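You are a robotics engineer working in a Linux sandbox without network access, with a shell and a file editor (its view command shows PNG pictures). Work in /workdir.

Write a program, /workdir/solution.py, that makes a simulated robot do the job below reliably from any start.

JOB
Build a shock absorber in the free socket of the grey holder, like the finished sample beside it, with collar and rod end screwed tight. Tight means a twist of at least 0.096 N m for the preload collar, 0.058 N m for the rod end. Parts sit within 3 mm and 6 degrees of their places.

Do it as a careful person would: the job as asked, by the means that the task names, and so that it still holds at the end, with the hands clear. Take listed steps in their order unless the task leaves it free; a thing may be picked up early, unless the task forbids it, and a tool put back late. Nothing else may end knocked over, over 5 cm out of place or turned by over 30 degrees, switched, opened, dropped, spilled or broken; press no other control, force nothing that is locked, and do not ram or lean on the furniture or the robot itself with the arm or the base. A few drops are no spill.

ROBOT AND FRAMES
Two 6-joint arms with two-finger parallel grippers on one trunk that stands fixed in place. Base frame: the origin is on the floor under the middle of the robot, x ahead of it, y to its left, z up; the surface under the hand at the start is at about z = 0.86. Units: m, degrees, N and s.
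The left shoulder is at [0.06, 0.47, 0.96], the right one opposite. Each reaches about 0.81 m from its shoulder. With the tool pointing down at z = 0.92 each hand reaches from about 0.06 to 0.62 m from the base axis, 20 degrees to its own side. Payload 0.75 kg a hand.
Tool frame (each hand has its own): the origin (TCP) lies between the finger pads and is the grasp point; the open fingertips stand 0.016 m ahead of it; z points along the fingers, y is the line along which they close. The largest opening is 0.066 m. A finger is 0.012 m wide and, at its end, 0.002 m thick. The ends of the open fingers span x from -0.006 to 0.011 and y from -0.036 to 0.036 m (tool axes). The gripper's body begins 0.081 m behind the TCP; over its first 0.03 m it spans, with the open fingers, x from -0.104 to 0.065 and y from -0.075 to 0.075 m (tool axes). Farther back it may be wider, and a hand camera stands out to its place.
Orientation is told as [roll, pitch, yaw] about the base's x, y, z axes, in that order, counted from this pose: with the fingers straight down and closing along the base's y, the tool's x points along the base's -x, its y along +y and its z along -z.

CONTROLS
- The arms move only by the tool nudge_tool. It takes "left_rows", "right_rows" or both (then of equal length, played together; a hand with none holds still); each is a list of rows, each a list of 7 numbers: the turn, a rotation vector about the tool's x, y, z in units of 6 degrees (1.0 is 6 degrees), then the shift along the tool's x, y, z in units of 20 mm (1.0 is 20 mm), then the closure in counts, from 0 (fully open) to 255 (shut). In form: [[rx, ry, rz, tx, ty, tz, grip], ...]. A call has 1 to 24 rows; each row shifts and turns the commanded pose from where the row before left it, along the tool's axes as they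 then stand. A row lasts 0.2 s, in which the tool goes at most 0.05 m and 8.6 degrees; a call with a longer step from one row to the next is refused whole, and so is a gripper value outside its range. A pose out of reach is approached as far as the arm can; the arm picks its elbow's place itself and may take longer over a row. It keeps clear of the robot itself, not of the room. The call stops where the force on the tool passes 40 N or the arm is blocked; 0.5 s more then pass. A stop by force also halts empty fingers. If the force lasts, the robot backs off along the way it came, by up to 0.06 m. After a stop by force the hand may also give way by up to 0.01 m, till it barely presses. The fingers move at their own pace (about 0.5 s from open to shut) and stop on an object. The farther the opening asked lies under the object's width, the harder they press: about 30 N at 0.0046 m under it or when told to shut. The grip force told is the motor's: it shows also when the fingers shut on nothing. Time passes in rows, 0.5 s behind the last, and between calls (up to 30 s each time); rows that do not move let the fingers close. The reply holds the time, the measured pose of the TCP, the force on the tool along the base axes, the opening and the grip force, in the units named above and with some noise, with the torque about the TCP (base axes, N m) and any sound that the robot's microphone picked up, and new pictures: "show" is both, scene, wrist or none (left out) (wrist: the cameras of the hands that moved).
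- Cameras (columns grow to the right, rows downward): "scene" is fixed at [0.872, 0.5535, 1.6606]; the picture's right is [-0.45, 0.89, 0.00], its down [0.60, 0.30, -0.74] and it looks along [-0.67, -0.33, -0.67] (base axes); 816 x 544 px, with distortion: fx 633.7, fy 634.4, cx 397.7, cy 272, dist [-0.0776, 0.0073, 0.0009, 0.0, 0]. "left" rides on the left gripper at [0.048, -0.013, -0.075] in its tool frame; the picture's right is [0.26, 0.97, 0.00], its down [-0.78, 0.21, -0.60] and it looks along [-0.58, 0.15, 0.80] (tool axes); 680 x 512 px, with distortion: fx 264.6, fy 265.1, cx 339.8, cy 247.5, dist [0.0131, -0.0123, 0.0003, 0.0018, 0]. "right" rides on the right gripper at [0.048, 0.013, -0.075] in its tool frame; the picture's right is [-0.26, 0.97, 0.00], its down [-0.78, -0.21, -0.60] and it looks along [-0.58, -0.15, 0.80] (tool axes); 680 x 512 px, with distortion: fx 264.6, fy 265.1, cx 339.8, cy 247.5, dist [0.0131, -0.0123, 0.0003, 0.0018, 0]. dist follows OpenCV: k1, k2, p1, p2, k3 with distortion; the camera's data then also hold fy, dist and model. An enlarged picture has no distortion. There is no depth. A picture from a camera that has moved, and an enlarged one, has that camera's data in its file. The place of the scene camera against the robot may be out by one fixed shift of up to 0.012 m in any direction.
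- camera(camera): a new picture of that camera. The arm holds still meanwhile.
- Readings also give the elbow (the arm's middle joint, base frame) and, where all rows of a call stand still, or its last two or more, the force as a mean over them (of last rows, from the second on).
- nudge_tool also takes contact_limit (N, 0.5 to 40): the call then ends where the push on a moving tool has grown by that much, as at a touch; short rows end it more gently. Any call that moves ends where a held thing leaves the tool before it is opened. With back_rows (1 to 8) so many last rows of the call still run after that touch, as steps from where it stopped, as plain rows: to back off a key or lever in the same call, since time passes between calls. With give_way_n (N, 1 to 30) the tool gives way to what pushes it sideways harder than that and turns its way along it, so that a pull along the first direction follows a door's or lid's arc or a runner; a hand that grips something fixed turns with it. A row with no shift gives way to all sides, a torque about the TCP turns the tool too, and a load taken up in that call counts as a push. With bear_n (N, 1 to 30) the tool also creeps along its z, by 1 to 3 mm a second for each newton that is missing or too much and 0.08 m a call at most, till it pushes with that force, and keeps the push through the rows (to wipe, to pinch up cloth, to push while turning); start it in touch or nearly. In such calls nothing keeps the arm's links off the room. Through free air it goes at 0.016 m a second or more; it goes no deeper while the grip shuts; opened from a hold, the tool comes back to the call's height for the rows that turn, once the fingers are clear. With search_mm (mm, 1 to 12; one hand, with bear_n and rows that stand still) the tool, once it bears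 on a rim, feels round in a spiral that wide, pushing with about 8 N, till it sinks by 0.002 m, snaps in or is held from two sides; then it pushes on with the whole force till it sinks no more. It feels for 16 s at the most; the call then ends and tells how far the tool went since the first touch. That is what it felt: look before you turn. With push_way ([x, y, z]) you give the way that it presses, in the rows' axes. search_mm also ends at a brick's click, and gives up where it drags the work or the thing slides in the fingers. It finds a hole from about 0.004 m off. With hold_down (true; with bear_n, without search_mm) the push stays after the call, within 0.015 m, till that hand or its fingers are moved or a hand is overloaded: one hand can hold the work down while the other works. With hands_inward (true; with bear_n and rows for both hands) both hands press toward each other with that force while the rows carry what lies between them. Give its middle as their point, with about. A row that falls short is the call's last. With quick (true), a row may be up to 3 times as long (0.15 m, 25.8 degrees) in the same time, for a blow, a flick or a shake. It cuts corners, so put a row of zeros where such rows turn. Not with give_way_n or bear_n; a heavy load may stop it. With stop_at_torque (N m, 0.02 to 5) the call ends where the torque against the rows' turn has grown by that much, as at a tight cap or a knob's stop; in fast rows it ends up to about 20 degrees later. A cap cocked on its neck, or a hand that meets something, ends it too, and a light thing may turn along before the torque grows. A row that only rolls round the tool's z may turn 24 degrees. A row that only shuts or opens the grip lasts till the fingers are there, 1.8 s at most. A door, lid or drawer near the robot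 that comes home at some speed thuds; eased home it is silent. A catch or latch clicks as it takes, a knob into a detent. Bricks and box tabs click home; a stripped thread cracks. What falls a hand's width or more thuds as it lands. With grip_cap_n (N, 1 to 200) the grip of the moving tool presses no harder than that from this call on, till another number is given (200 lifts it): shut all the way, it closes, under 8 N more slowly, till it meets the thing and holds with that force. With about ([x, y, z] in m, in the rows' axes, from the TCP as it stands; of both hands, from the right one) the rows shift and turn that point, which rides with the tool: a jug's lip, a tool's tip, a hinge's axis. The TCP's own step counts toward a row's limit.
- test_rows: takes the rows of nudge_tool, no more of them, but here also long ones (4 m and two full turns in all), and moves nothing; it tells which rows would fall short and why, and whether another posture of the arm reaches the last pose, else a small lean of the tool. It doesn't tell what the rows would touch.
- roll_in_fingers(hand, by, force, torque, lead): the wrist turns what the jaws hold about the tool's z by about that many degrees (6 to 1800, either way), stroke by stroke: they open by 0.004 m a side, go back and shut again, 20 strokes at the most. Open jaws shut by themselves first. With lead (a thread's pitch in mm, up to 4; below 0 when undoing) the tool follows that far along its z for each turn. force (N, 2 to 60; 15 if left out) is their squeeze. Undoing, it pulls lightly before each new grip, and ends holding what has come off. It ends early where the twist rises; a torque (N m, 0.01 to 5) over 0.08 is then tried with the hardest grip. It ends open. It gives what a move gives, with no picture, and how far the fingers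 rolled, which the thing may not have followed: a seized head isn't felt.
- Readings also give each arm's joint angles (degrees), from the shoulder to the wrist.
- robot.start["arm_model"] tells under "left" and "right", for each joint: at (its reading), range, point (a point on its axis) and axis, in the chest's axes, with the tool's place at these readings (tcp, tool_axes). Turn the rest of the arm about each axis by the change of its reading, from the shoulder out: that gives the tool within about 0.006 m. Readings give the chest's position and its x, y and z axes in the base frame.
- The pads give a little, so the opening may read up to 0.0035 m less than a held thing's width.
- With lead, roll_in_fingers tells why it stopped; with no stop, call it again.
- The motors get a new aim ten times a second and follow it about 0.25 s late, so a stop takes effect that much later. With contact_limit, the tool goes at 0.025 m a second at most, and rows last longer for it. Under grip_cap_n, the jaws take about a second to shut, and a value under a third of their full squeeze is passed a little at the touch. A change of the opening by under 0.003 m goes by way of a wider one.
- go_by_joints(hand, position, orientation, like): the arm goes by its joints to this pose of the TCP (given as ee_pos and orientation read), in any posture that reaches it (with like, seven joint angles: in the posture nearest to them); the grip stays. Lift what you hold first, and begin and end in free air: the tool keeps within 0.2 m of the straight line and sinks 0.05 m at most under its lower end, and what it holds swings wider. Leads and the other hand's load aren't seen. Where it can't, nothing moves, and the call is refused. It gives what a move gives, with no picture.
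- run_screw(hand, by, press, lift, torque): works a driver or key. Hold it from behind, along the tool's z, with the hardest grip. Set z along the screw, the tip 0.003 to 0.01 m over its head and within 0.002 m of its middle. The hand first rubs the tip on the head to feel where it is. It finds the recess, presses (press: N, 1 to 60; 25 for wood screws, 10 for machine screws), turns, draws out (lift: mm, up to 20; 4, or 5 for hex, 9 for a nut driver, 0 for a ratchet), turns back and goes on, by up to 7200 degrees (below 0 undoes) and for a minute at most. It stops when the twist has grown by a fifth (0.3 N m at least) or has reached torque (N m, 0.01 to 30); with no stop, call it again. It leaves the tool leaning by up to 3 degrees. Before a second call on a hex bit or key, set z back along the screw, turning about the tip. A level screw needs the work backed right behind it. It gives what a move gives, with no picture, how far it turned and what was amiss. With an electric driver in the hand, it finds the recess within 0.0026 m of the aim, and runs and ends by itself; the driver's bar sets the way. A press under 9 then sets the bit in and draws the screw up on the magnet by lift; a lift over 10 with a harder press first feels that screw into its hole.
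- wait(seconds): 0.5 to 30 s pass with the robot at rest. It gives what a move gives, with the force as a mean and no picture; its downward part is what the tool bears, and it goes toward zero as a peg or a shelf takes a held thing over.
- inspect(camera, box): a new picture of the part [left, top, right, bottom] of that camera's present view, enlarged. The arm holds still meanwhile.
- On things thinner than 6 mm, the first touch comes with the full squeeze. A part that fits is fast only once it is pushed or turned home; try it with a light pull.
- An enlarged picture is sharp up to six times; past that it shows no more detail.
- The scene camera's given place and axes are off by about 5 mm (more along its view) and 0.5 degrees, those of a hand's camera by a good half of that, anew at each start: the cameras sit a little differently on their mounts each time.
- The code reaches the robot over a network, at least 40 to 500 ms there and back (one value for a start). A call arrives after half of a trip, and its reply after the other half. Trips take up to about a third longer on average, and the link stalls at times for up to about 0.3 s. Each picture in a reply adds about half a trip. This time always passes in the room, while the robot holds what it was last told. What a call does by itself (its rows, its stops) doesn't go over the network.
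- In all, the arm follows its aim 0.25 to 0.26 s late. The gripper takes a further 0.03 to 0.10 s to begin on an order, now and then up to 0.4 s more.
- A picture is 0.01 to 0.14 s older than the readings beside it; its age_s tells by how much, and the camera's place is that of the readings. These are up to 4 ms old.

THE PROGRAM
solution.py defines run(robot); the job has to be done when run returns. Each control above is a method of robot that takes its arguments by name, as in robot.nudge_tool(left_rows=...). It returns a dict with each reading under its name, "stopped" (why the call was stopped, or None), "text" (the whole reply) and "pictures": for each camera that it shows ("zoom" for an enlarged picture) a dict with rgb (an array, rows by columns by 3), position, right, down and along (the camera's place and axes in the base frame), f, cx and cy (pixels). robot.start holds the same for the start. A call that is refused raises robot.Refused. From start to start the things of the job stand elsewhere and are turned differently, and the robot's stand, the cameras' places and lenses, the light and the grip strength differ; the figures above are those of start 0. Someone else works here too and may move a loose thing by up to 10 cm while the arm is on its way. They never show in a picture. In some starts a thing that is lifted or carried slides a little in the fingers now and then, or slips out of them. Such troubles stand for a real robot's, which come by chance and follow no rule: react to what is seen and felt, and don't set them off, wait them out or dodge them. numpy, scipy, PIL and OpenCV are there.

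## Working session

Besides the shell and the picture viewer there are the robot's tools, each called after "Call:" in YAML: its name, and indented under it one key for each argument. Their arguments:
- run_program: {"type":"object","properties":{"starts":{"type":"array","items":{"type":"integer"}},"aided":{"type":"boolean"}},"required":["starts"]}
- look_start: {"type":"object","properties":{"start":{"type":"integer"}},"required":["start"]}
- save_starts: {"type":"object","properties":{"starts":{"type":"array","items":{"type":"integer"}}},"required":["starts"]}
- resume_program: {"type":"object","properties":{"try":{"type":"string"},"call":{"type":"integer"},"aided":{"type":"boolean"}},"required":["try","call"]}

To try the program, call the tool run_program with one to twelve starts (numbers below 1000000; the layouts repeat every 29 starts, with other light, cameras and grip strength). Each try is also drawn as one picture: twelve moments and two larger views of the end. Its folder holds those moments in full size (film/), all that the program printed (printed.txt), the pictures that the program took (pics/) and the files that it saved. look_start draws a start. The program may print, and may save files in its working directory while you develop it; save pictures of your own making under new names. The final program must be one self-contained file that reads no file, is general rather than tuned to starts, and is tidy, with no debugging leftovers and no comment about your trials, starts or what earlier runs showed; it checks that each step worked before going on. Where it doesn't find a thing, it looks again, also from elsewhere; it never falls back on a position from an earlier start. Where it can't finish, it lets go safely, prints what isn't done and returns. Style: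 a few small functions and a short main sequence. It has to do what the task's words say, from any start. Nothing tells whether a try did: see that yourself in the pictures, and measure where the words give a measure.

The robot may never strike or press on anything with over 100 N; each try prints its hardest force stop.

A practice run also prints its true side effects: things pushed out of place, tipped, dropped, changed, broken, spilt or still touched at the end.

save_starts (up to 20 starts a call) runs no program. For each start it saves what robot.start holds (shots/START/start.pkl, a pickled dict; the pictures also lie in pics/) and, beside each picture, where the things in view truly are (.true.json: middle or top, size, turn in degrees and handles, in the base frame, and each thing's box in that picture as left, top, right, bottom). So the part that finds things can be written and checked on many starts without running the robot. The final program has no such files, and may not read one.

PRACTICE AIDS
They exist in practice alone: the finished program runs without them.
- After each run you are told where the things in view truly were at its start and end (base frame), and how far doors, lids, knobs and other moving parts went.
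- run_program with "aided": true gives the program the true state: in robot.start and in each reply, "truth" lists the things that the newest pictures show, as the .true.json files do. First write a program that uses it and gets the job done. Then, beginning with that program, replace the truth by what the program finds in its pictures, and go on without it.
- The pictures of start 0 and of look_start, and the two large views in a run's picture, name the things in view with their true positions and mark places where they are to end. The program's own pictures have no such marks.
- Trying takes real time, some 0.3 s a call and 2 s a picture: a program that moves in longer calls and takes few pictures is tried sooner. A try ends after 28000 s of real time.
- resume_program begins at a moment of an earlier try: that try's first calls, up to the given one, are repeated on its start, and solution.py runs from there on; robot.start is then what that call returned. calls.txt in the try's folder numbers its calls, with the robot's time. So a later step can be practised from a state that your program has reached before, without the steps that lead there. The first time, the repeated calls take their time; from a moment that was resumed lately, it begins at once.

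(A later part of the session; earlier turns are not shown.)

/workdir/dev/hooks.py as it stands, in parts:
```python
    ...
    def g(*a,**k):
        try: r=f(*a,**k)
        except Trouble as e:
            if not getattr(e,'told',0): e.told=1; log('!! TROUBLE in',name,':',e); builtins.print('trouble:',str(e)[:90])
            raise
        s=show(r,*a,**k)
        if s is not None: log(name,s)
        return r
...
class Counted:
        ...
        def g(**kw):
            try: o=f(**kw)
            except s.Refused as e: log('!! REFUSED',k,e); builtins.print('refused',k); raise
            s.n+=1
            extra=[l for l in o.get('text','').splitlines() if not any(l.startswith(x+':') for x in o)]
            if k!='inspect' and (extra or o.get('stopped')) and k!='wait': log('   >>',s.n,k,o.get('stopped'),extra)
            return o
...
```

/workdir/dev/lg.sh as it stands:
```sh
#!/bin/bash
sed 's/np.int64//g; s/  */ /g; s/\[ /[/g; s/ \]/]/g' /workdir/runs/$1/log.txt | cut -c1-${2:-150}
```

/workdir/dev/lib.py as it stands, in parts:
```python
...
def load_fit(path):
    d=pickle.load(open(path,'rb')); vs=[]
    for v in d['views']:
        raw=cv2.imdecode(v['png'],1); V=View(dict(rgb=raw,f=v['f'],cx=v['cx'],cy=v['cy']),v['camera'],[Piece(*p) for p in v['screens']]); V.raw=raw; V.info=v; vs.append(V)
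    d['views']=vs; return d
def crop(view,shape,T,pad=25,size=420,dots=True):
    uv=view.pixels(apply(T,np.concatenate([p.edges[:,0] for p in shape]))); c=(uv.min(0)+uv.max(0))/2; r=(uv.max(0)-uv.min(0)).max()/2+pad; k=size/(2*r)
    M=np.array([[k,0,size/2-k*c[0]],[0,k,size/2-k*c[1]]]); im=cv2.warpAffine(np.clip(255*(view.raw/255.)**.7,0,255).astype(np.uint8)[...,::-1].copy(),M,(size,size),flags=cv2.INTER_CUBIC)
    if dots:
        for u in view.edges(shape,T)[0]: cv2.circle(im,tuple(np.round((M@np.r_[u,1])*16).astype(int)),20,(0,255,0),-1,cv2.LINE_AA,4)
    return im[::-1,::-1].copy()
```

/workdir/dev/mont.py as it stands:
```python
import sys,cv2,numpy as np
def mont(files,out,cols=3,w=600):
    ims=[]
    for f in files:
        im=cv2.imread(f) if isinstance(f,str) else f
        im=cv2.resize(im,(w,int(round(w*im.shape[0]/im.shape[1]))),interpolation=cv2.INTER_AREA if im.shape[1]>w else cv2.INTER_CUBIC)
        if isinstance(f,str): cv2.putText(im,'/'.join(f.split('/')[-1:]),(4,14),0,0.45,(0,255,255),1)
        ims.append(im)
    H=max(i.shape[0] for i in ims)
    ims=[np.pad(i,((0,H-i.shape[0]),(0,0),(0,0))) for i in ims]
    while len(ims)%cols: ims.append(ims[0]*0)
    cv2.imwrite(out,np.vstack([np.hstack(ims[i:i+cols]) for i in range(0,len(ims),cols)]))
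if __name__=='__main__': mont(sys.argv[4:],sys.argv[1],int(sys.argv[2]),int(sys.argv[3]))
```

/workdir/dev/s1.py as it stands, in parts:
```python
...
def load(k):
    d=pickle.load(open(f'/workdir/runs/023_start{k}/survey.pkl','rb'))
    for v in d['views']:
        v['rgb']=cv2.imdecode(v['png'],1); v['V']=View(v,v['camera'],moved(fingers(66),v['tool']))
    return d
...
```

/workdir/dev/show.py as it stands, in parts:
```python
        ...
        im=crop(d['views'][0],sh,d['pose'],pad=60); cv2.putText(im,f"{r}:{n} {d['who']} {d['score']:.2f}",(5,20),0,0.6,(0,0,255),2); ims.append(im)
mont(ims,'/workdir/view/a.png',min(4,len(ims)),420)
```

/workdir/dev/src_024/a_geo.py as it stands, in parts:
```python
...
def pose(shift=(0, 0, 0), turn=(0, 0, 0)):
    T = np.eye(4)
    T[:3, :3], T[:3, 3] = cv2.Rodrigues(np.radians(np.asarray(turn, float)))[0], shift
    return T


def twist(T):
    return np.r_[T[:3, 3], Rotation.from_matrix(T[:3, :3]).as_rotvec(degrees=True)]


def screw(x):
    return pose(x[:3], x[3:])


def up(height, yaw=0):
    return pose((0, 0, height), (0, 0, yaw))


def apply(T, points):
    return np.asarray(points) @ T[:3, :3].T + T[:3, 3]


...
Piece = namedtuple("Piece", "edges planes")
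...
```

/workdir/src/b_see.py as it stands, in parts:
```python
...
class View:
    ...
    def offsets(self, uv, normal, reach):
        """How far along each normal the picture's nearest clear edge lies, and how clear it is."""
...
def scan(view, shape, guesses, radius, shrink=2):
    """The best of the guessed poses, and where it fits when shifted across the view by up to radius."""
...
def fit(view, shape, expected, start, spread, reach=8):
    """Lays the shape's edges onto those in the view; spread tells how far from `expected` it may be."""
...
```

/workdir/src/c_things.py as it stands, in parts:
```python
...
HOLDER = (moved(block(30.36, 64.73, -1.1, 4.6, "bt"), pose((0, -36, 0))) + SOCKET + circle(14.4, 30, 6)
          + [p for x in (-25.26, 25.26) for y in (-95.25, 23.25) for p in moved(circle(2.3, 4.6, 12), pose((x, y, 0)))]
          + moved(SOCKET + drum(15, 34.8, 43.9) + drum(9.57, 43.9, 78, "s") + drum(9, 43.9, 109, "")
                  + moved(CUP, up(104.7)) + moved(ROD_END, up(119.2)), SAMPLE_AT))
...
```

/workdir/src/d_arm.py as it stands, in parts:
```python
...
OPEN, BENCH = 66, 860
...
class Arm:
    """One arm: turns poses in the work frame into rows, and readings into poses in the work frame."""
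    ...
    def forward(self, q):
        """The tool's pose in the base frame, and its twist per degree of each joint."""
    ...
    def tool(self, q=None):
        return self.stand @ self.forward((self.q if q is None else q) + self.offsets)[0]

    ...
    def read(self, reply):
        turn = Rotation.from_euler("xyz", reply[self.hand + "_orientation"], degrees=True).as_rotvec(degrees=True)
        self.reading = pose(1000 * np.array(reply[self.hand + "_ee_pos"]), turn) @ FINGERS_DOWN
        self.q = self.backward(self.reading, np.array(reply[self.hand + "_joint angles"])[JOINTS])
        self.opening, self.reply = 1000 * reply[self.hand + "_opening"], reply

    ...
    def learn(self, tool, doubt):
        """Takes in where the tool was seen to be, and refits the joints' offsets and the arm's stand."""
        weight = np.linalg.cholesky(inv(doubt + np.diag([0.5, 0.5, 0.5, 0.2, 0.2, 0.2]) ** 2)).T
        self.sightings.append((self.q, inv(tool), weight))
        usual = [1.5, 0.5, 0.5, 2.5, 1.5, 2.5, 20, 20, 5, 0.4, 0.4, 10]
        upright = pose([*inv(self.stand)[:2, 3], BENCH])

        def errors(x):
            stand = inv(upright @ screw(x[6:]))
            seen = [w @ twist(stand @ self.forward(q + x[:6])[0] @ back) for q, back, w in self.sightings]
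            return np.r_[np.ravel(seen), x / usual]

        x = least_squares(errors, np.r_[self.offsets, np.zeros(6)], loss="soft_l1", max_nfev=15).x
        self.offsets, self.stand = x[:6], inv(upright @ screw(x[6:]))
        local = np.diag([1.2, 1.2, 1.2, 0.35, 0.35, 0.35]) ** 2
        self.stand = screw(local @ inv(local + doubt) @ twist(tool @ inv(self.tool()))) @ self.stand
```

View /workdir/runs/025_start128/film.png

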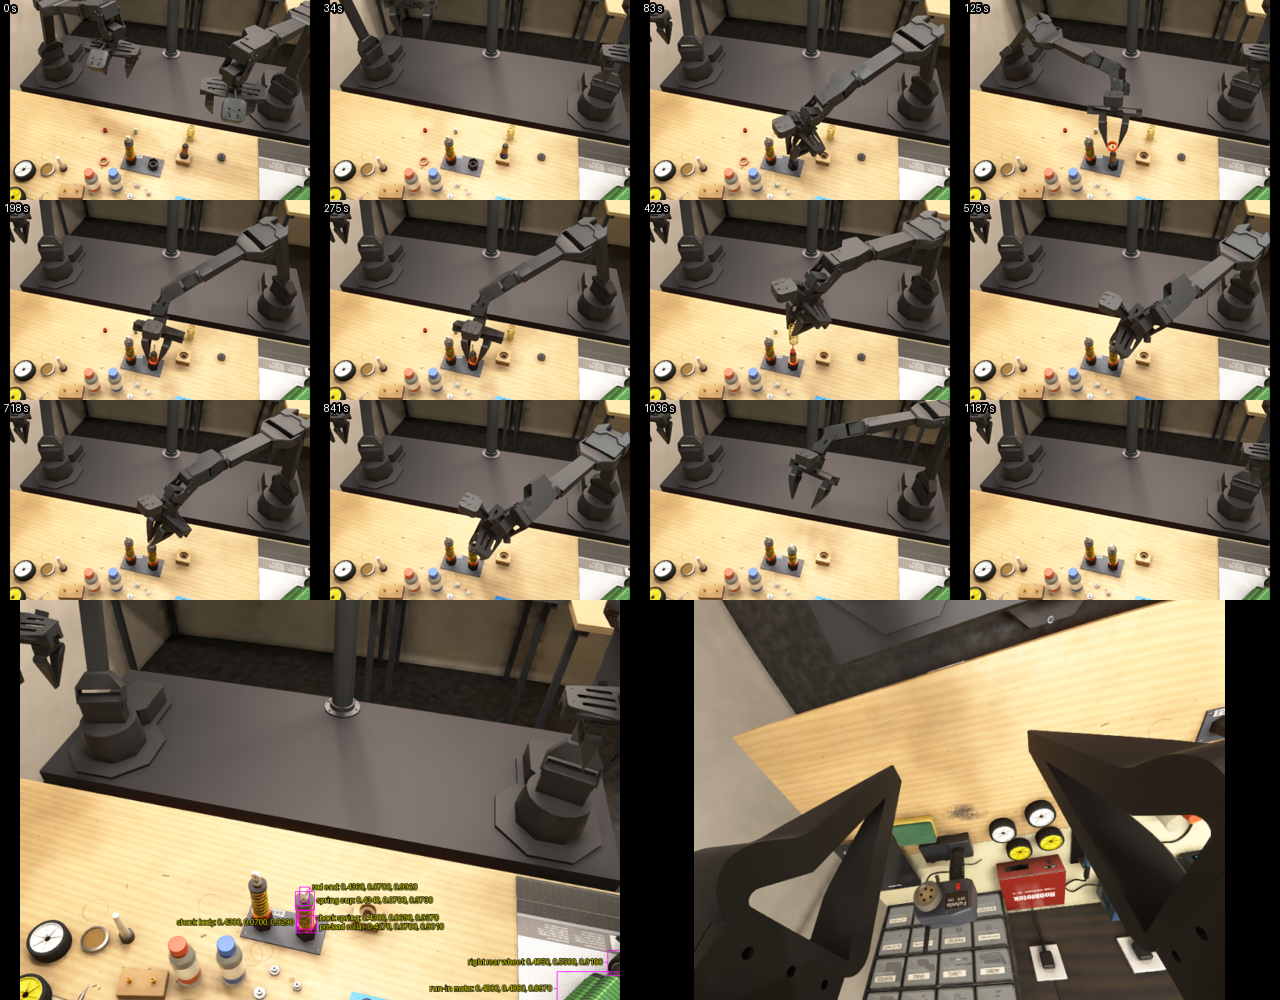

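```bash
cd /workdir && cat > dev/t6.py <<'E'
from lib import *
import os
D={}
for r in sorted(glob.glob('/workdir/runs/025_*')):
    st=None
    for c in glob.glob(r+'/before_body.pkl'):
        import types; m=types.ModuleType('devtypes'); m.Piece=Piece; sys.modules['devtypes']=m
        st=pickle.load(open(c,'rb'))['start']
    if st is None: continue
    st={k:v for k,v in st.items()}
    L=[]
    for f in sorted(glob.glob(r+'/fit*.pkl')):
        d=pickle.load(open(f,'rb'))
        if d['who']=='sight' and d['score']>.5:
            d=load_fit(f); v=d['views'][0]; g=fit(v,HOLDER,d['pose'],d['pose'],[30]*3+[5]*3,2)
            L.append(dict(n=int(f[-7:-4]),hand=v.info['hand'],q=v.info['q'],tool=inv(d['pose'])@v.info['tool'],doubt=g.doubt,believed=v.info['tool']))
    D[os.path.basename(r)]=(st,L)
pickle.dump(D,open('/workdir/dev/sightings.pkl','wb'))
E
cat > dev/t7.py <<'E'
from lib import *
D=pickle.load(open('/workdir/dev/sightings.pkl','rb'))
class R: pass
E=[];t0=time.time()
for name,(st,L) in D.items():
    r=R(); r.start=st
    for hand in('left','right'):
        a=Arm(r,hand); S=[s for s in L if s['hand']==hand][:9]; out=[]
        a.q=S[0]['q']; a.stand=S[0]['believed']@inv(a.forward(a.q)[0])
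        for i,s in enumerate(S):
            a.q=s['q']; e=twist(a.tool()@inv(s['tool'])); out.append(norm(e[:3])); a.learn(s['tool'],s['doubt'])
            if i==0: o=a.offsets
        print(name,hand[0],np.round(out,1),'first',o.round(1),'last',a.offsets.round(1)); E.append(out[:5])
E=np.array(E); print('mean',E.mean(0),'max',E.max(0),time.time()-t0)
E
cd dev && python3 t6.py && python3 t7.py
```

```text
025_start116 l [48.1 35.4 11.  10.2  1.6  0.6  2.1] first [ 1.4 -5.2 -0.1  2.1  5.2  1.3] last [ 0.1 -0.1 -0.1 -1.3 -0.6  5.1]
025_start116 r [18.9  9.4  0.9  1.   1.   0.9  0.5  1.   1.2] first [ 2.  -1.2 -0.4  0.   2.1 -0.4] last [ 0.  -0.2  0.2 -1.6  0.6 -0.6]
025_start117 l [34.4 27.4  2.4  1.2  0.3  0.7] first [ 1.3 -3.8  0.2  1.2  3.8  0.2] last [ 0.  -0.4 -0.1  0.4 -1.1  1.1]
025_start117 r [13.1 14.3  4.4  1.   0.5  0.8  1.3  1.8  0.5] first [ 0.6  1.4  0.1 -0.6 -0.6  1.6] last [ 0.   0.3 -0.1 -1.8  1.1  3.7]
025_start118 l [21.6 10.9  0.8  1.1  0.5  0.9  1.2  1.1  0.6] first [ 1.8 -0.1  0.  -0.8  1.1  0.6] last [ 0.   0.3 -0.1  0.1 -0.2 -1.1]
025_start118 r [11.   3.3  0.5  0.4  0.3  0.3  0.6  0.8] first [-1.4 -0.  -0.1  2.6  0.1  1.4] last [-0.  -0.2 -0.1  2.8 -0.   0.7]
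025_start127 l [37.2 10.6  0.8  1.2  0.5  0.3  0.9  1.5  2. ] first [ 2.3 -0.9 -0.1  0.5  3.9 -0.2] last [ 0.  -0.5  0.1  0.1  2.3 -1.7]
025_start127 r [ 7.1 17.1  0.5  0.3  0.4  0.5  1.   0.8  0.2] first [ 0.1  0.   0.  -0.3  0.   0.1] last [ 0.   0.2  0.1 -0.9  1.9  4. ]
025_start128 l [10.1  6.5  0.8  1.2  0.5  0.7  2.6  1.5  0.7] first [-0.1  0.2  0.1  0.6  1.  -1.5] last [-0.  -0.2  0.2  0.6  2.2 -0.1]
025_start128 r [8.2 2.4 0.9 0.5 0.5 0.4 1.3 1.  0.8] first [-0.2  0.   0.   0.8  0.7 -0.5] last [-0.  -0.1 -0.3  0.8  1.3 -0.2]
025_start133 l [49.1 27.5  2.7  8.5] first [ 2.2 -4.5  0.5  1.7  4.8  0.5] last [ 0.6 -1.4 -0.5  2.4  0.3  2.7]
025_start133 r [46.2 32.3  8.5  5.   2.2  0.4  4.7  1.1  1.2] first [-4.4  4.5  0.5  0.6 -5.   0.1] last [-0.1 -0.5 -0.3  4.   1.3  0.9]
025_start135 l [38.1 36.8 10.4  0.5  0.6  1.8  1.8  0.6  0.6] first [-1.7 -4.  -0.3 -1.   3.4 -0.5] last [-0.  -0.  -0.3  0.7 -1.5 -1.2]
025_start135 r [18.8 11.4  1.1  0.9  0.3  0.3  0.8  1. ] first [ 1.7 -0.2 -0.1 -0.8  0.5  1.1] last [-0.  -0.   0.1 -0.6 -1.1 -0.6]
025_start136 l [17.2 15.1  1.2  1.7  0.6  0.6  1.2  0.7  0.7] first [-1.5 -0.1 -0.1  4.  -0.3  2.6] last [-0.  -0.4 -0.7  2.9  1.8  4.8]
025_start136 r [15.8  7.5  0.9  1.2  0.9  1.4  0.4  0.8  0.9] first [ 1.4 -1.1 -0.2  0.3  1.7  0.4] last [ 0.   0.1 -0.3 -0.5  1.   1.1]
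025_start138 l [11.3  6.2  0.9  1.1  0.5  1.1] first [-0.3  0.   0.   1.8  0.1  0.5] last [-0.1 -0.2 -0.1  2.7 -0.4 -1.2]
025_start138 r [24.9 21.8  0.5  0.   0.6  0.9  0.3  0.7  0.2] first [ 3.  -2.  -0.4 -0.1  2.3  0.9] last [ 0.  -0.1  0.  -1.5 -0.6  1.2]
025_start89 l [23.1 15.9  2.5  1.4  0.8  1.4  1.9  0.6  0.5] first [ 1.3 -1.7 -0.1  0.5  2.7 -0.1] last [-0.   0.2  0.2 -0.  -0.5 -0.8]
025_start89 r [9.3 4.6 1.2 1.  0.2 0.3 0.9 0.7] first [-1.3 -0.  -0.1  2.4  0.1  1.6] last [-0.  -0.2 -0.   2.7 -0.   0.7]Traceback (most recent call last):
  File "/workdir/dev/t7.py", line 14, in <module>
    E=np.array(E); print('mean',E.mean(0),'max',E.max(0),time.time()-t0)
ValueError: setting an array element with a sequence. The requested array has an inhomogeneous shape after 1 dimensions. The detected shape was (20,) + inhomogeneous part.
```

```bash
cd /workdir && python3 - <<'E'
def sub(f,a,b):
    s=open(f).read(); assert s.count(a)==1,(f,a,s.count(a)); open(f,'w').write(s.replace(a,b))
sub('src/d_arm.py','''        usual = [1.5, 0.5, 0.5, 2.5, 1.5, 2.5, 20, 20, 5, 0.4, 0.4, 10]
        upright = pose([*inv(self.stand)[:2, 3], BENCH])

        def errors(x):
            stand = inv(upright @ screw(x[6:]))
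            seen = [w @ twist(stand @ self.forward(q + x[:6])[0] @ back) for q, back, w in self.sightings]
            return np.r_[np.ravel(seen), x / usual]

        x = least_squares(errors, np.r_[self.offsets, np.zeros(6)], loss="soft_l1", max_nfev=15).x
        self.offsets, self.stand = x[:6], inv(upright @ screw(x[6:]))
''','''        usual = np.array([0.5, 0.4, 0.4, 2, 1.5, 2.5, 200, 200, 4, 0.4, 0.4, 3])
        upright = pose([*inv(self.stand)[:2, 3], BENCH])

        def errors(x):
            stand = inv(upright @ screw(x[6:]))
            seen = [w @ twist(stand @ self.forward(q + x[:6])[0] @ back) for q, back, w in self.sightings]
            return np.r_[np.ravel(seen), x / usual]

        x = least_squares(errors, np.r_[self.offsets, np.zeros(6)], method="lm").x
        x = least_squares(errors, x, loss="soft_l1", x_scale=usual, max_nfev=10).x
        self.offsets, self.stand = x[:6], inv(upright @ screw(x[6:]))
''')
sub('dev/t7.py','E.append(out[:5])','E.append((out+[0]*9)[:9])')
E
cd dev && python3 t7.py
```

```text
025_start116 l [48.1  5.2  1.3  0.6  1.7  0.6  2.1] first [-0.  -0.1 -0.1 -1.2 -1.5  3.5] last [ 0.  -0.1 -0.1 -1.3 -0.6  5.1]
025_start116 r [18.9  1.9  0.8  1.   1.   1.   0.5  1.   1.2] first [ 0.  -0.  -0.  -1.5  0.5 -1.2] last [ 0.  -0.2  0.2 -1.6  0.6 -0.6]
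025_start117 l [34.4  2.9  0.2  1.2  0.3  0.7] first [ 0.  -0.  -0.   0.2 -1.4  1.5] last [-0.  -0.4 -0.1  0.4 -1.1  1.1]
025_start117 r [13.1  5.5  0.8  1.   0.5  0.7  1.3  1.8  0.5] first [-0.   0.1  0.1 -1.2  1.4  1.8] last [ 0.   0.3 -0.  -1.8  1.1  3.7]
025_start118 l [21.6  4.8  0.7  1.2  0.4  0.9  1.2  1.1  0.6] first [ 0.   0.1  0.1 -0.7  0.1 -0.7] last [-0.   0.2 -0.1  0.1 -0.2 -1. ]
025_start118 r [11.   1.7  0.5  0.4  0.3  0.3  0.6  0.8] first [-0.  -0.1 -0.1  2.8  0.   1.1] last [-0.  -0.2 -0.1  2.8 -0.   0.7]
025_start127 l [37.2  3.1  0.8  1.2  0.5  0.3  1.   1.5  2. ] first [-0.   0.1  0.1  0.3  1.7 -1.3] last [-0.  -0.5  0.1  0.1  2.3 -1.7]
025_start127 r [ 7.1 12.9  0.4  0.3  0.4  0.4  0.9  0.8  0.2] first [-0.1  0.   0.  -0.5  0.4  1.1] last [ 0.   0.2  0.1 -0.9  1.9  4. ]
025_start128 l [10.1  3.3  0.8  1.1  0.5  0.8  2.6  1.5  0.7] first [-0.   0.1  0.1  0.4  1.6 -0.5] last [-0.  -0.1  0.2  0.6  2.2 -0.1]
025_start128 r [8.2 1.8 0.9 0.5 0.5 0.4 1.3 1.  0.8] first [-0.  -0.  -0.   0.7  0.8 -0.3] last [-0.  -0.1 -0.3  0.8  1.3 -0.2]
025_start133 l [49.1  3.8  1.8  1.2] first [ 0.  -0.1 -0.1  0.2 -4.   2.3] last [-0.  -0.2 -0.   0.7 -4.4  1.5]
025_start133 r [46.2  1.8  0.8  1.3  0.5  0.4  4.8  1.2  1.3] first [-0.  -0.  -0.   4.4  0.8  0.9] last [-0.  -0.5 -0.3  4.   1.3  0.9]
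025_start135 l [38.1  3.5  0.7  0.5  0.6  1.7  1.8  0.6  0.6] first [-0.  -0.1 -0.1  0.9 -1.8 -1. ] last [-0.  -0.  -0.3  0.7 -1.5 -1.2]
025_start135 r [18.8  4.1  1.   0.9  0.4  0.3  0.7  1. ] first [ 0.  -0.  -0.  -0.7 -0.5 -0.1] last [ 0.  -0.   0.1 -0.6 -1.1 -0.6]
025_start136 l [17.2  8.6  1.2  1.7  0.6  0.6  1.2  0.7  0.8] first [-0.1 -0.  -0.   3.5  0.1  3.8] last [-0.  -0.3 -0.7  2.9  1.8  4.8]
025_start136 r [15.8  4.9  0.9  1.2  0.9  1.4  0.4  0.8  0.9] first [-0.  -0.  -0.  -0.4  0.1  0.3] last [ 0.   0.1 -0.3 -0.5  1.   1.1]
025_start138 l [11.3  5.1  1.   1.1  0.5  1.1] first [ 0.   0.   0.   1.9 -0.   0.1] last [-0.  -0.1 -0.1  2.7 -0.4 -1.2]
025_start138 r [24.9  2.2  0.4  0.   0.6  0.8  0.3  0.7  0.2] first [-0.  -0.  -0.  -1.5 -0.8  0.6] last [ 0.  -0.1  0.  -1.5 -0.6  1.2]
025_start89 l [23.1  4.6  1.4  1.4  0.7  1.3  1.9  0.6  0.5] first [ 0.   0.1  0.1 -0.8 -0.  -0.5] last [-0.   0.1  0.1 -0.1 -0.5 -0.8]
025_start89 r [9.3 2.5 1.  1.  0.2 0.3 0.9 0.7] first [-0.  -0.1 -0.1  2.5 -0.   1.2] last [-0.  -0.2 -0.   2.7 -0.   0.7]
mean [23.17  4.21  0.87  0.94  0.56  0.7   1.17  0.79  0.51] max [49.08 12.91  1.81  1.71  1.71  1.73  4.8   1.83  1.96] 18.24546527862549
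```

```bash
cd /workdir && cat > dev/t8.py <<'E'
from lib import *
ims=[]
for r,ns in (('025_start120',(1,4)),('025_start133',(1,4,7,9)),('025_start138',(1,2)),('025_start135',(1,))):
    for n in ns:
        try: d=load_fit(f'/workdir/runs/{r}/wide{n:03d}.pkl')
        except Exception as e: print(r,n,e); continue
        im=d['views'][0].raw[::-1,::-1,::-1].copy(); cv2.putText(im,f'{r} {n}',(5,25),0,0.8,(0,0,255),2); ims.append(im)
mont(ims,'/workdir/view/a.png',3,620)
E
cd dev && python3 t8.py; dev=..; cd ..; dev/lg.sh 025_start138 120 | grep -E "likely|sight" | head -8;  dev/lg.sh 025_start117 120 | grep -E "likely|sight" | sed -n 7,14p
```

```text
likely_places shock spring [[408, -78]]
 fit002 sight HOLDER 0.23 off [13. -63.1 -34.6 -5.1 3.8 9.1] at [13. -63.1 -34.6]
likely_places shock spring [[495, -120], [395, 10]]
 fit003 sight HOLDER 0.44 off [10.2 -32.6 -5.6 3.8 0.3 3.4] at [10.2 -32.6 -5.6]
 fit004 sight HOLDER 0.30 off [29.2 15.2 44.9 3.8 -2. 0.8] at [29.2 15.2 44.9]
likely_places shock spring []
likely_places shock spring [[405, -85], [535, -198], [485, -40], [450, -25]]
 fit005 sight HOLDER 0.29 off [45.9 -28.5 6.3 2.8 -1.8 -1.4] at [45.9 -28.5 6.3]
 fit007 sight HOLDER 0.74 off [-0. 0.7 -0.1 0.1 -0.1 0.1] at [-0. 0.7 -0.1]
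likely_places shock spring [[445, -182], [285, -28], [390, -35], [360, -50]]
 fit009 sight HOLDER 0.50 off [16.7 -1.5 -7.6 -0.5 -3.3 3.1] at [16.7 -1.5 -7.6]
 fit010 sight HOLDER 0.29 off [-30.9 -20.5 -31.9 -3.9 7.1 0.9] at [-30.9 -20.5 -31.9]
 fit011 sight HOLDER 0.20 off [12.2 4.4 -30.8 -3.4 -1.5 3.4] at [12.2 4.4 -30.8]
likely_places shock spring [[480, -190], [330, -55], [425, -22], [408, -68]]
 fit012 sight HOLDER 0.69 off [-3.3 0.4 12.6 1.1 -2.1 2.2] at [-3.3 0.4 12.6]
 fit013 sight HOLDER 0.70 off [-9.4 2.8 -11.3 -0.3 1.3 0.9] at [-9.4 2.8 -11.3]
```

View /workdir/view/a.png

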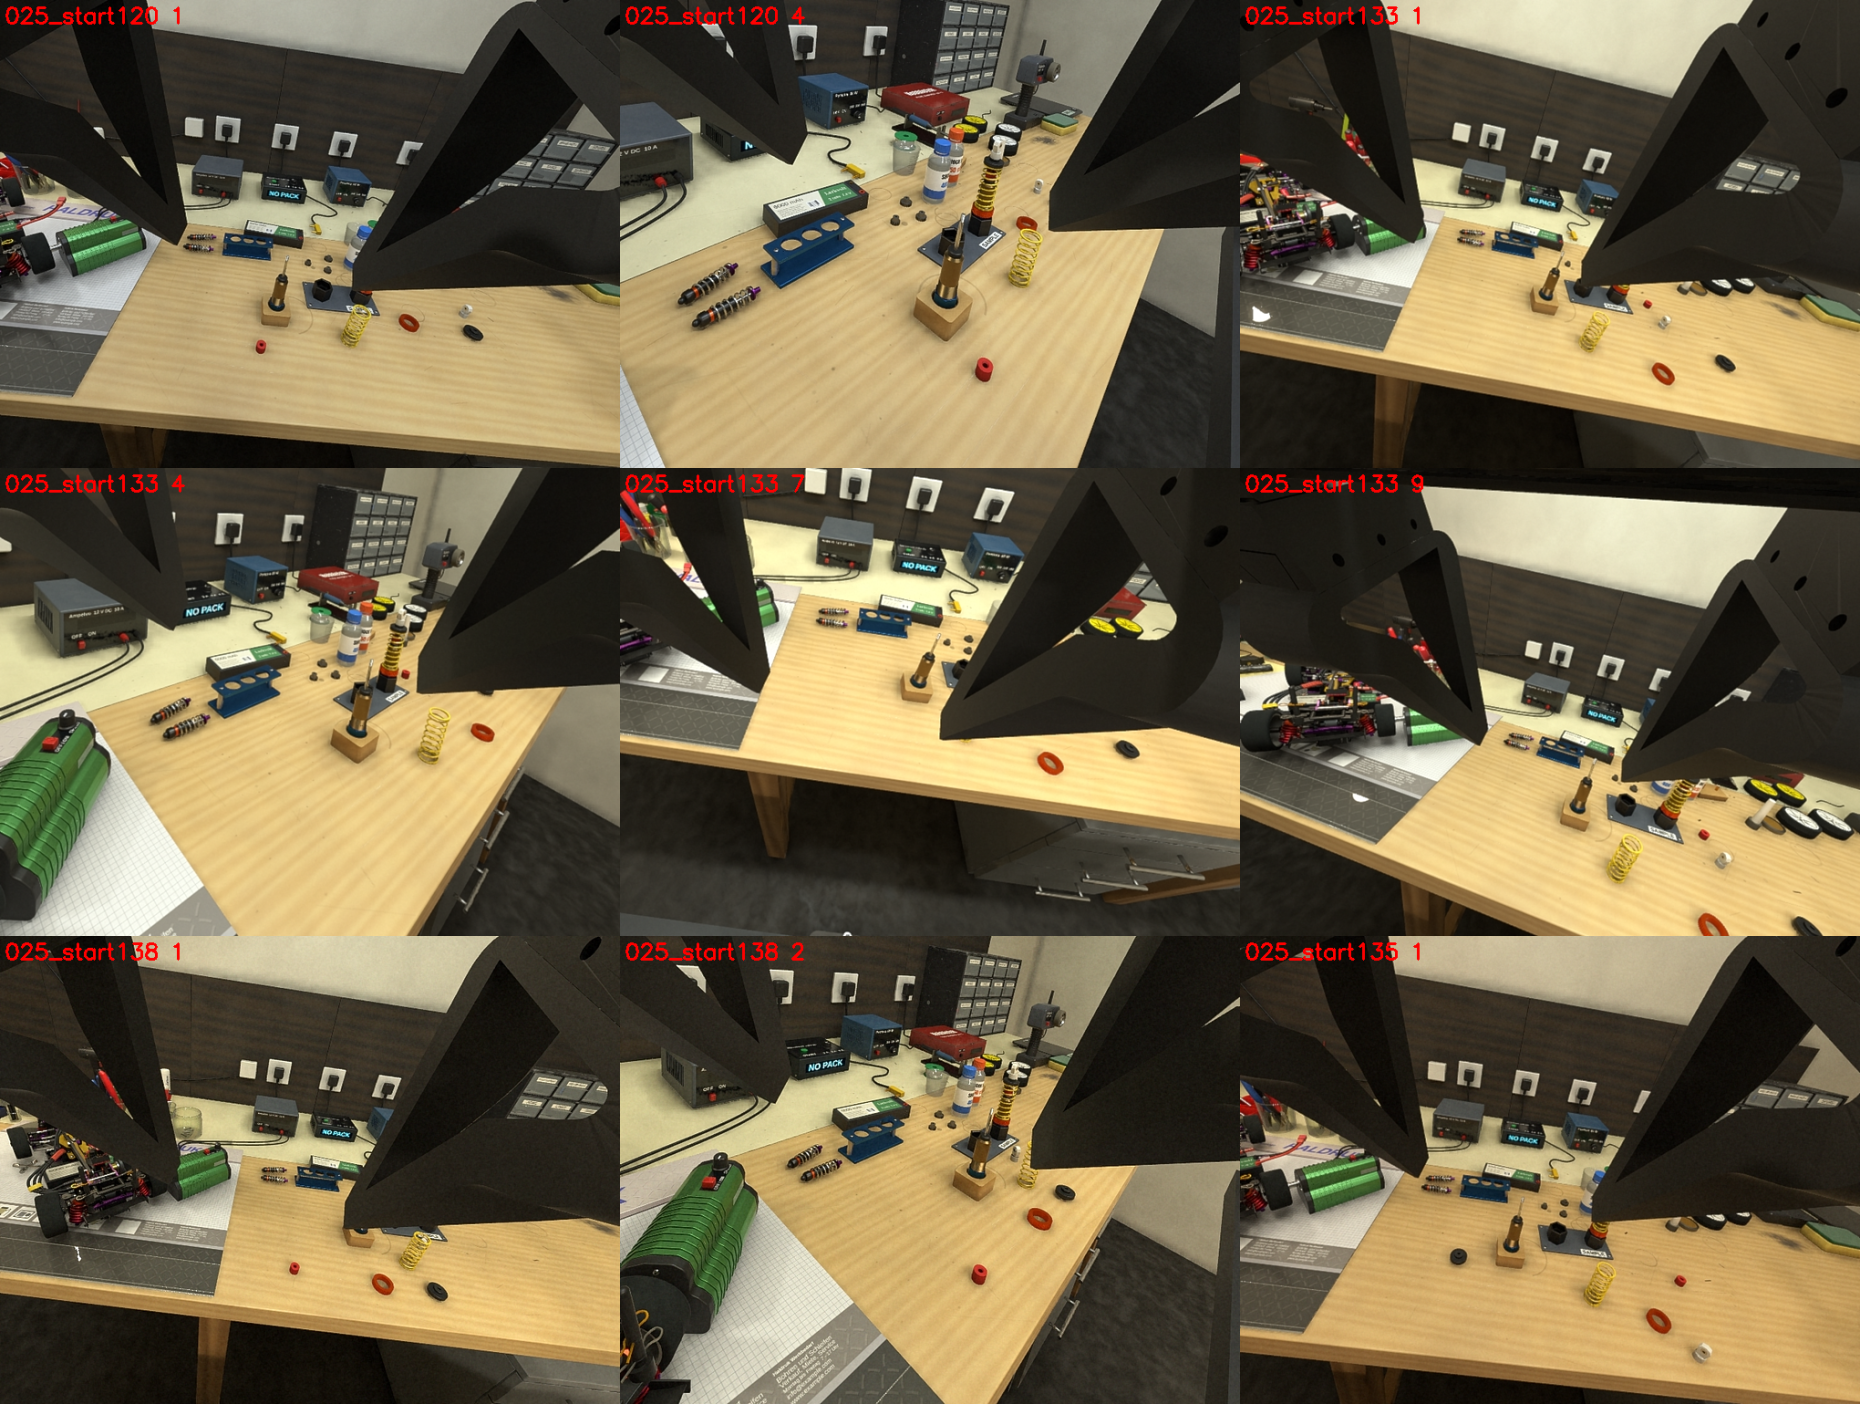

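```bash
cd /workdir && python3 - <<'E'
import json,numpy as np,collections
P=collections.defaultdict(list)
for k in range(29):
    T={x['name']:1000*np.array(x['centre']) for c in('scene','left','right') for x in json.load(open(f'shots/{k}/pics/000_{c}.true.json'))['things']}
    O=T['shock body']+[50,-88,0]
    for n in T: P[n].append((T[n]-O)[:2])
    P['O'].append(O[:2])
for n in('O','preload collar','bump stop','shock spring','spring cup','rod end','run-in motor','right rear wheel','left rear wheel','felt dauber'):
    a=np.array(P[n]); print(n,len(a),a.min(0).round(),a.max(0).round())
E
grep -n "def calibrate" -A18 src/f_job.py | head -5; cat dev/p1.py | head -30
```

```text
O 29 [ 425. -130.] [525.  70.]
preload collar 29 [-171. -198.] [22. 74.]
bump stop 29 [-162. -204.] [ 37. 232.]
shock spring 29 [-171. -253.] [ 28. 203.]
spring cup 29 [-175. -253.] [ 43. 207.]
rod end 29 [-172. -277.] [39.  9.]
run-in motor 2 [ 52. 416.] [ 52. 416.]
right rear wheel 2 [-20. 479.] [-20. 479.]
left rear wheel 1 [-130.  581.] [-130.  581.]
felt dauber 17 [  77. -273.] [  77. -273.]
65:    def calibrate(self, arm):
66-        """Learns how the camera sits on the hand, where the holder is, and how far the arm's readings err."""
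67-        mounts = []
68-        for point, heading, _ in LOOKOUTS:
69-            self.look_out(arm, point, heading, 0)
exec(open('lib.py').read())
S0=pickle.load(open('/workdir/shots/0/start.pkl','rb'))
class R: start=S0
def layout(k):
    t={}
    for c in('scene','left','right'):
        try: t.update({x['name']:x for x in json.load(open(f'/workdir/shots/{k}/pics/000_{c}.true.json'))['things']})
        except Exception: pass
    s=1000*np.array(t['shock body']['centre'])+[50,-88,0]; s[2]=860
    return s,{p.name:pose((1000*np.array(t[p.name]['centre'])-s)*[1,1,0]) for p in PARTS}
def make(k):
    s,pl=layout(k); job=Job(R); job.places=pl; job.block=[(-50,88,29,26)]
    for a in job.arms: a.stand=pose(-s)
    return job,s
if __name__=='__main__':
  for k in range(29):
    job,s=make(k); out=[]; t0=time.time()
    for p in PARTS:
        w=job.plan(p,job.places[p.name]); pl=job.places.pop(p.name)
        job.build=BODY
        if w.margin<14 or w.lean>=45 or w.lean<=20: out.append(f"{p.name.split()[-1]} {w.arm.hand[0]}{w.lean} {w.take}>{w.put} m{w.margin:.0f}")
        if p.torque:
            try: a,l,f,la=job.plan_turns(p,p.seat+(.5 if p.shape is COLLAR else 10)); out.append(f"[{a.hand[0]}{l} {f}..{la}]")
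            except Trouble: out.append('[NONE]')
    print(k,s[:2].astype(int),' | '.join(out))
```

```bash
cd /workdir && cat > dev/t9.py <<'E'
from lib import *
ims=[]
for n in (123,124,193,194,197,198,246,247,250,251):
    d=load_fit(f'/workdir/runs/025_start128/fit{n:03d}.pkl')
    if d['label']!='BUILD': continue
    v=d['views'][0]; sh=[Piece(*p) for p in d['shape']]; t=time.time()
    G=[up(17)@pose(turn=(a,b,0))@up(-16) for a in range(-6,7,2) for b in range(-6,7,2)]
    f=fit(v,sh,*scan(v,sh,G,3),[1.5,1.5,1.5,1,1,2])
    print(n,v.info['hand'],'old %.2f'%d['score'],'new %.2f'%f.score,twist(f.pose),apply(f.pose,[0,0,122]),'%.1f'%(time.time()-t)); ims.append(crop(v,sh,f.pose))
mont(ims,'/workdir/view/a.png',4,420)
E
cd dev && python3 t9.py
```

```text
123 right old 0.24 new 0.52 [-1.3   1.16  2.09  0.12  5.62  0.41] [ 10.64   0.94 123.5 ] 0.4
124 right old 0.33 new 0.52 [-1.38  1.18  2.09  0.03  5.67 -0.85] [ 10.68   1.03 123.49] 0.4
193 left old 0.32 new 0.53 [-1.07 -0.01  1.86 -0.27  5.25 -0.99] [ 10.1    0.46 123.35] 0.4
194 left old 0.46 new 0.53 [-1.17  0.    1.93 -0.24  5.21  0.3 ] [  9.91   0.55 123.43] 0.4
197 left old 0.27 new 0.53 [-1.79 -0.57  1.87 -0.31  5.6  -0.17] [ 10.11   0.08 123.28] 0.4
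198 left old 0.33 new 0.48 [-1.72 -0.67  1.44 -0.23  5.72 -0.46] [ 10.44  -0.23 122.83] 0.3
246 right old 0.33 new 0.56 [-0.85  0.09  1.67 -0.2   5.4  -0.24] [ 10.62   0.49 123.13] 0.4
247 right old 0.44 new 0.60 [-0.87  0.12  1.66 -0.2   5.46 -0.29] [ 10.73   0.51 123.1 ] 0.4
250 left old 0.25 new 0.50 [-1.67 -0.45  1.88 -0.29  5.58 -0.16] [ 10.2    0.14 123.3 ] 0.4
251 left old 0.33 new 0.49 [-1.61 -0.68  1.49 -0.2   5.74 -0.28] [ 10.59  -0.28 122.88] 0.4
```

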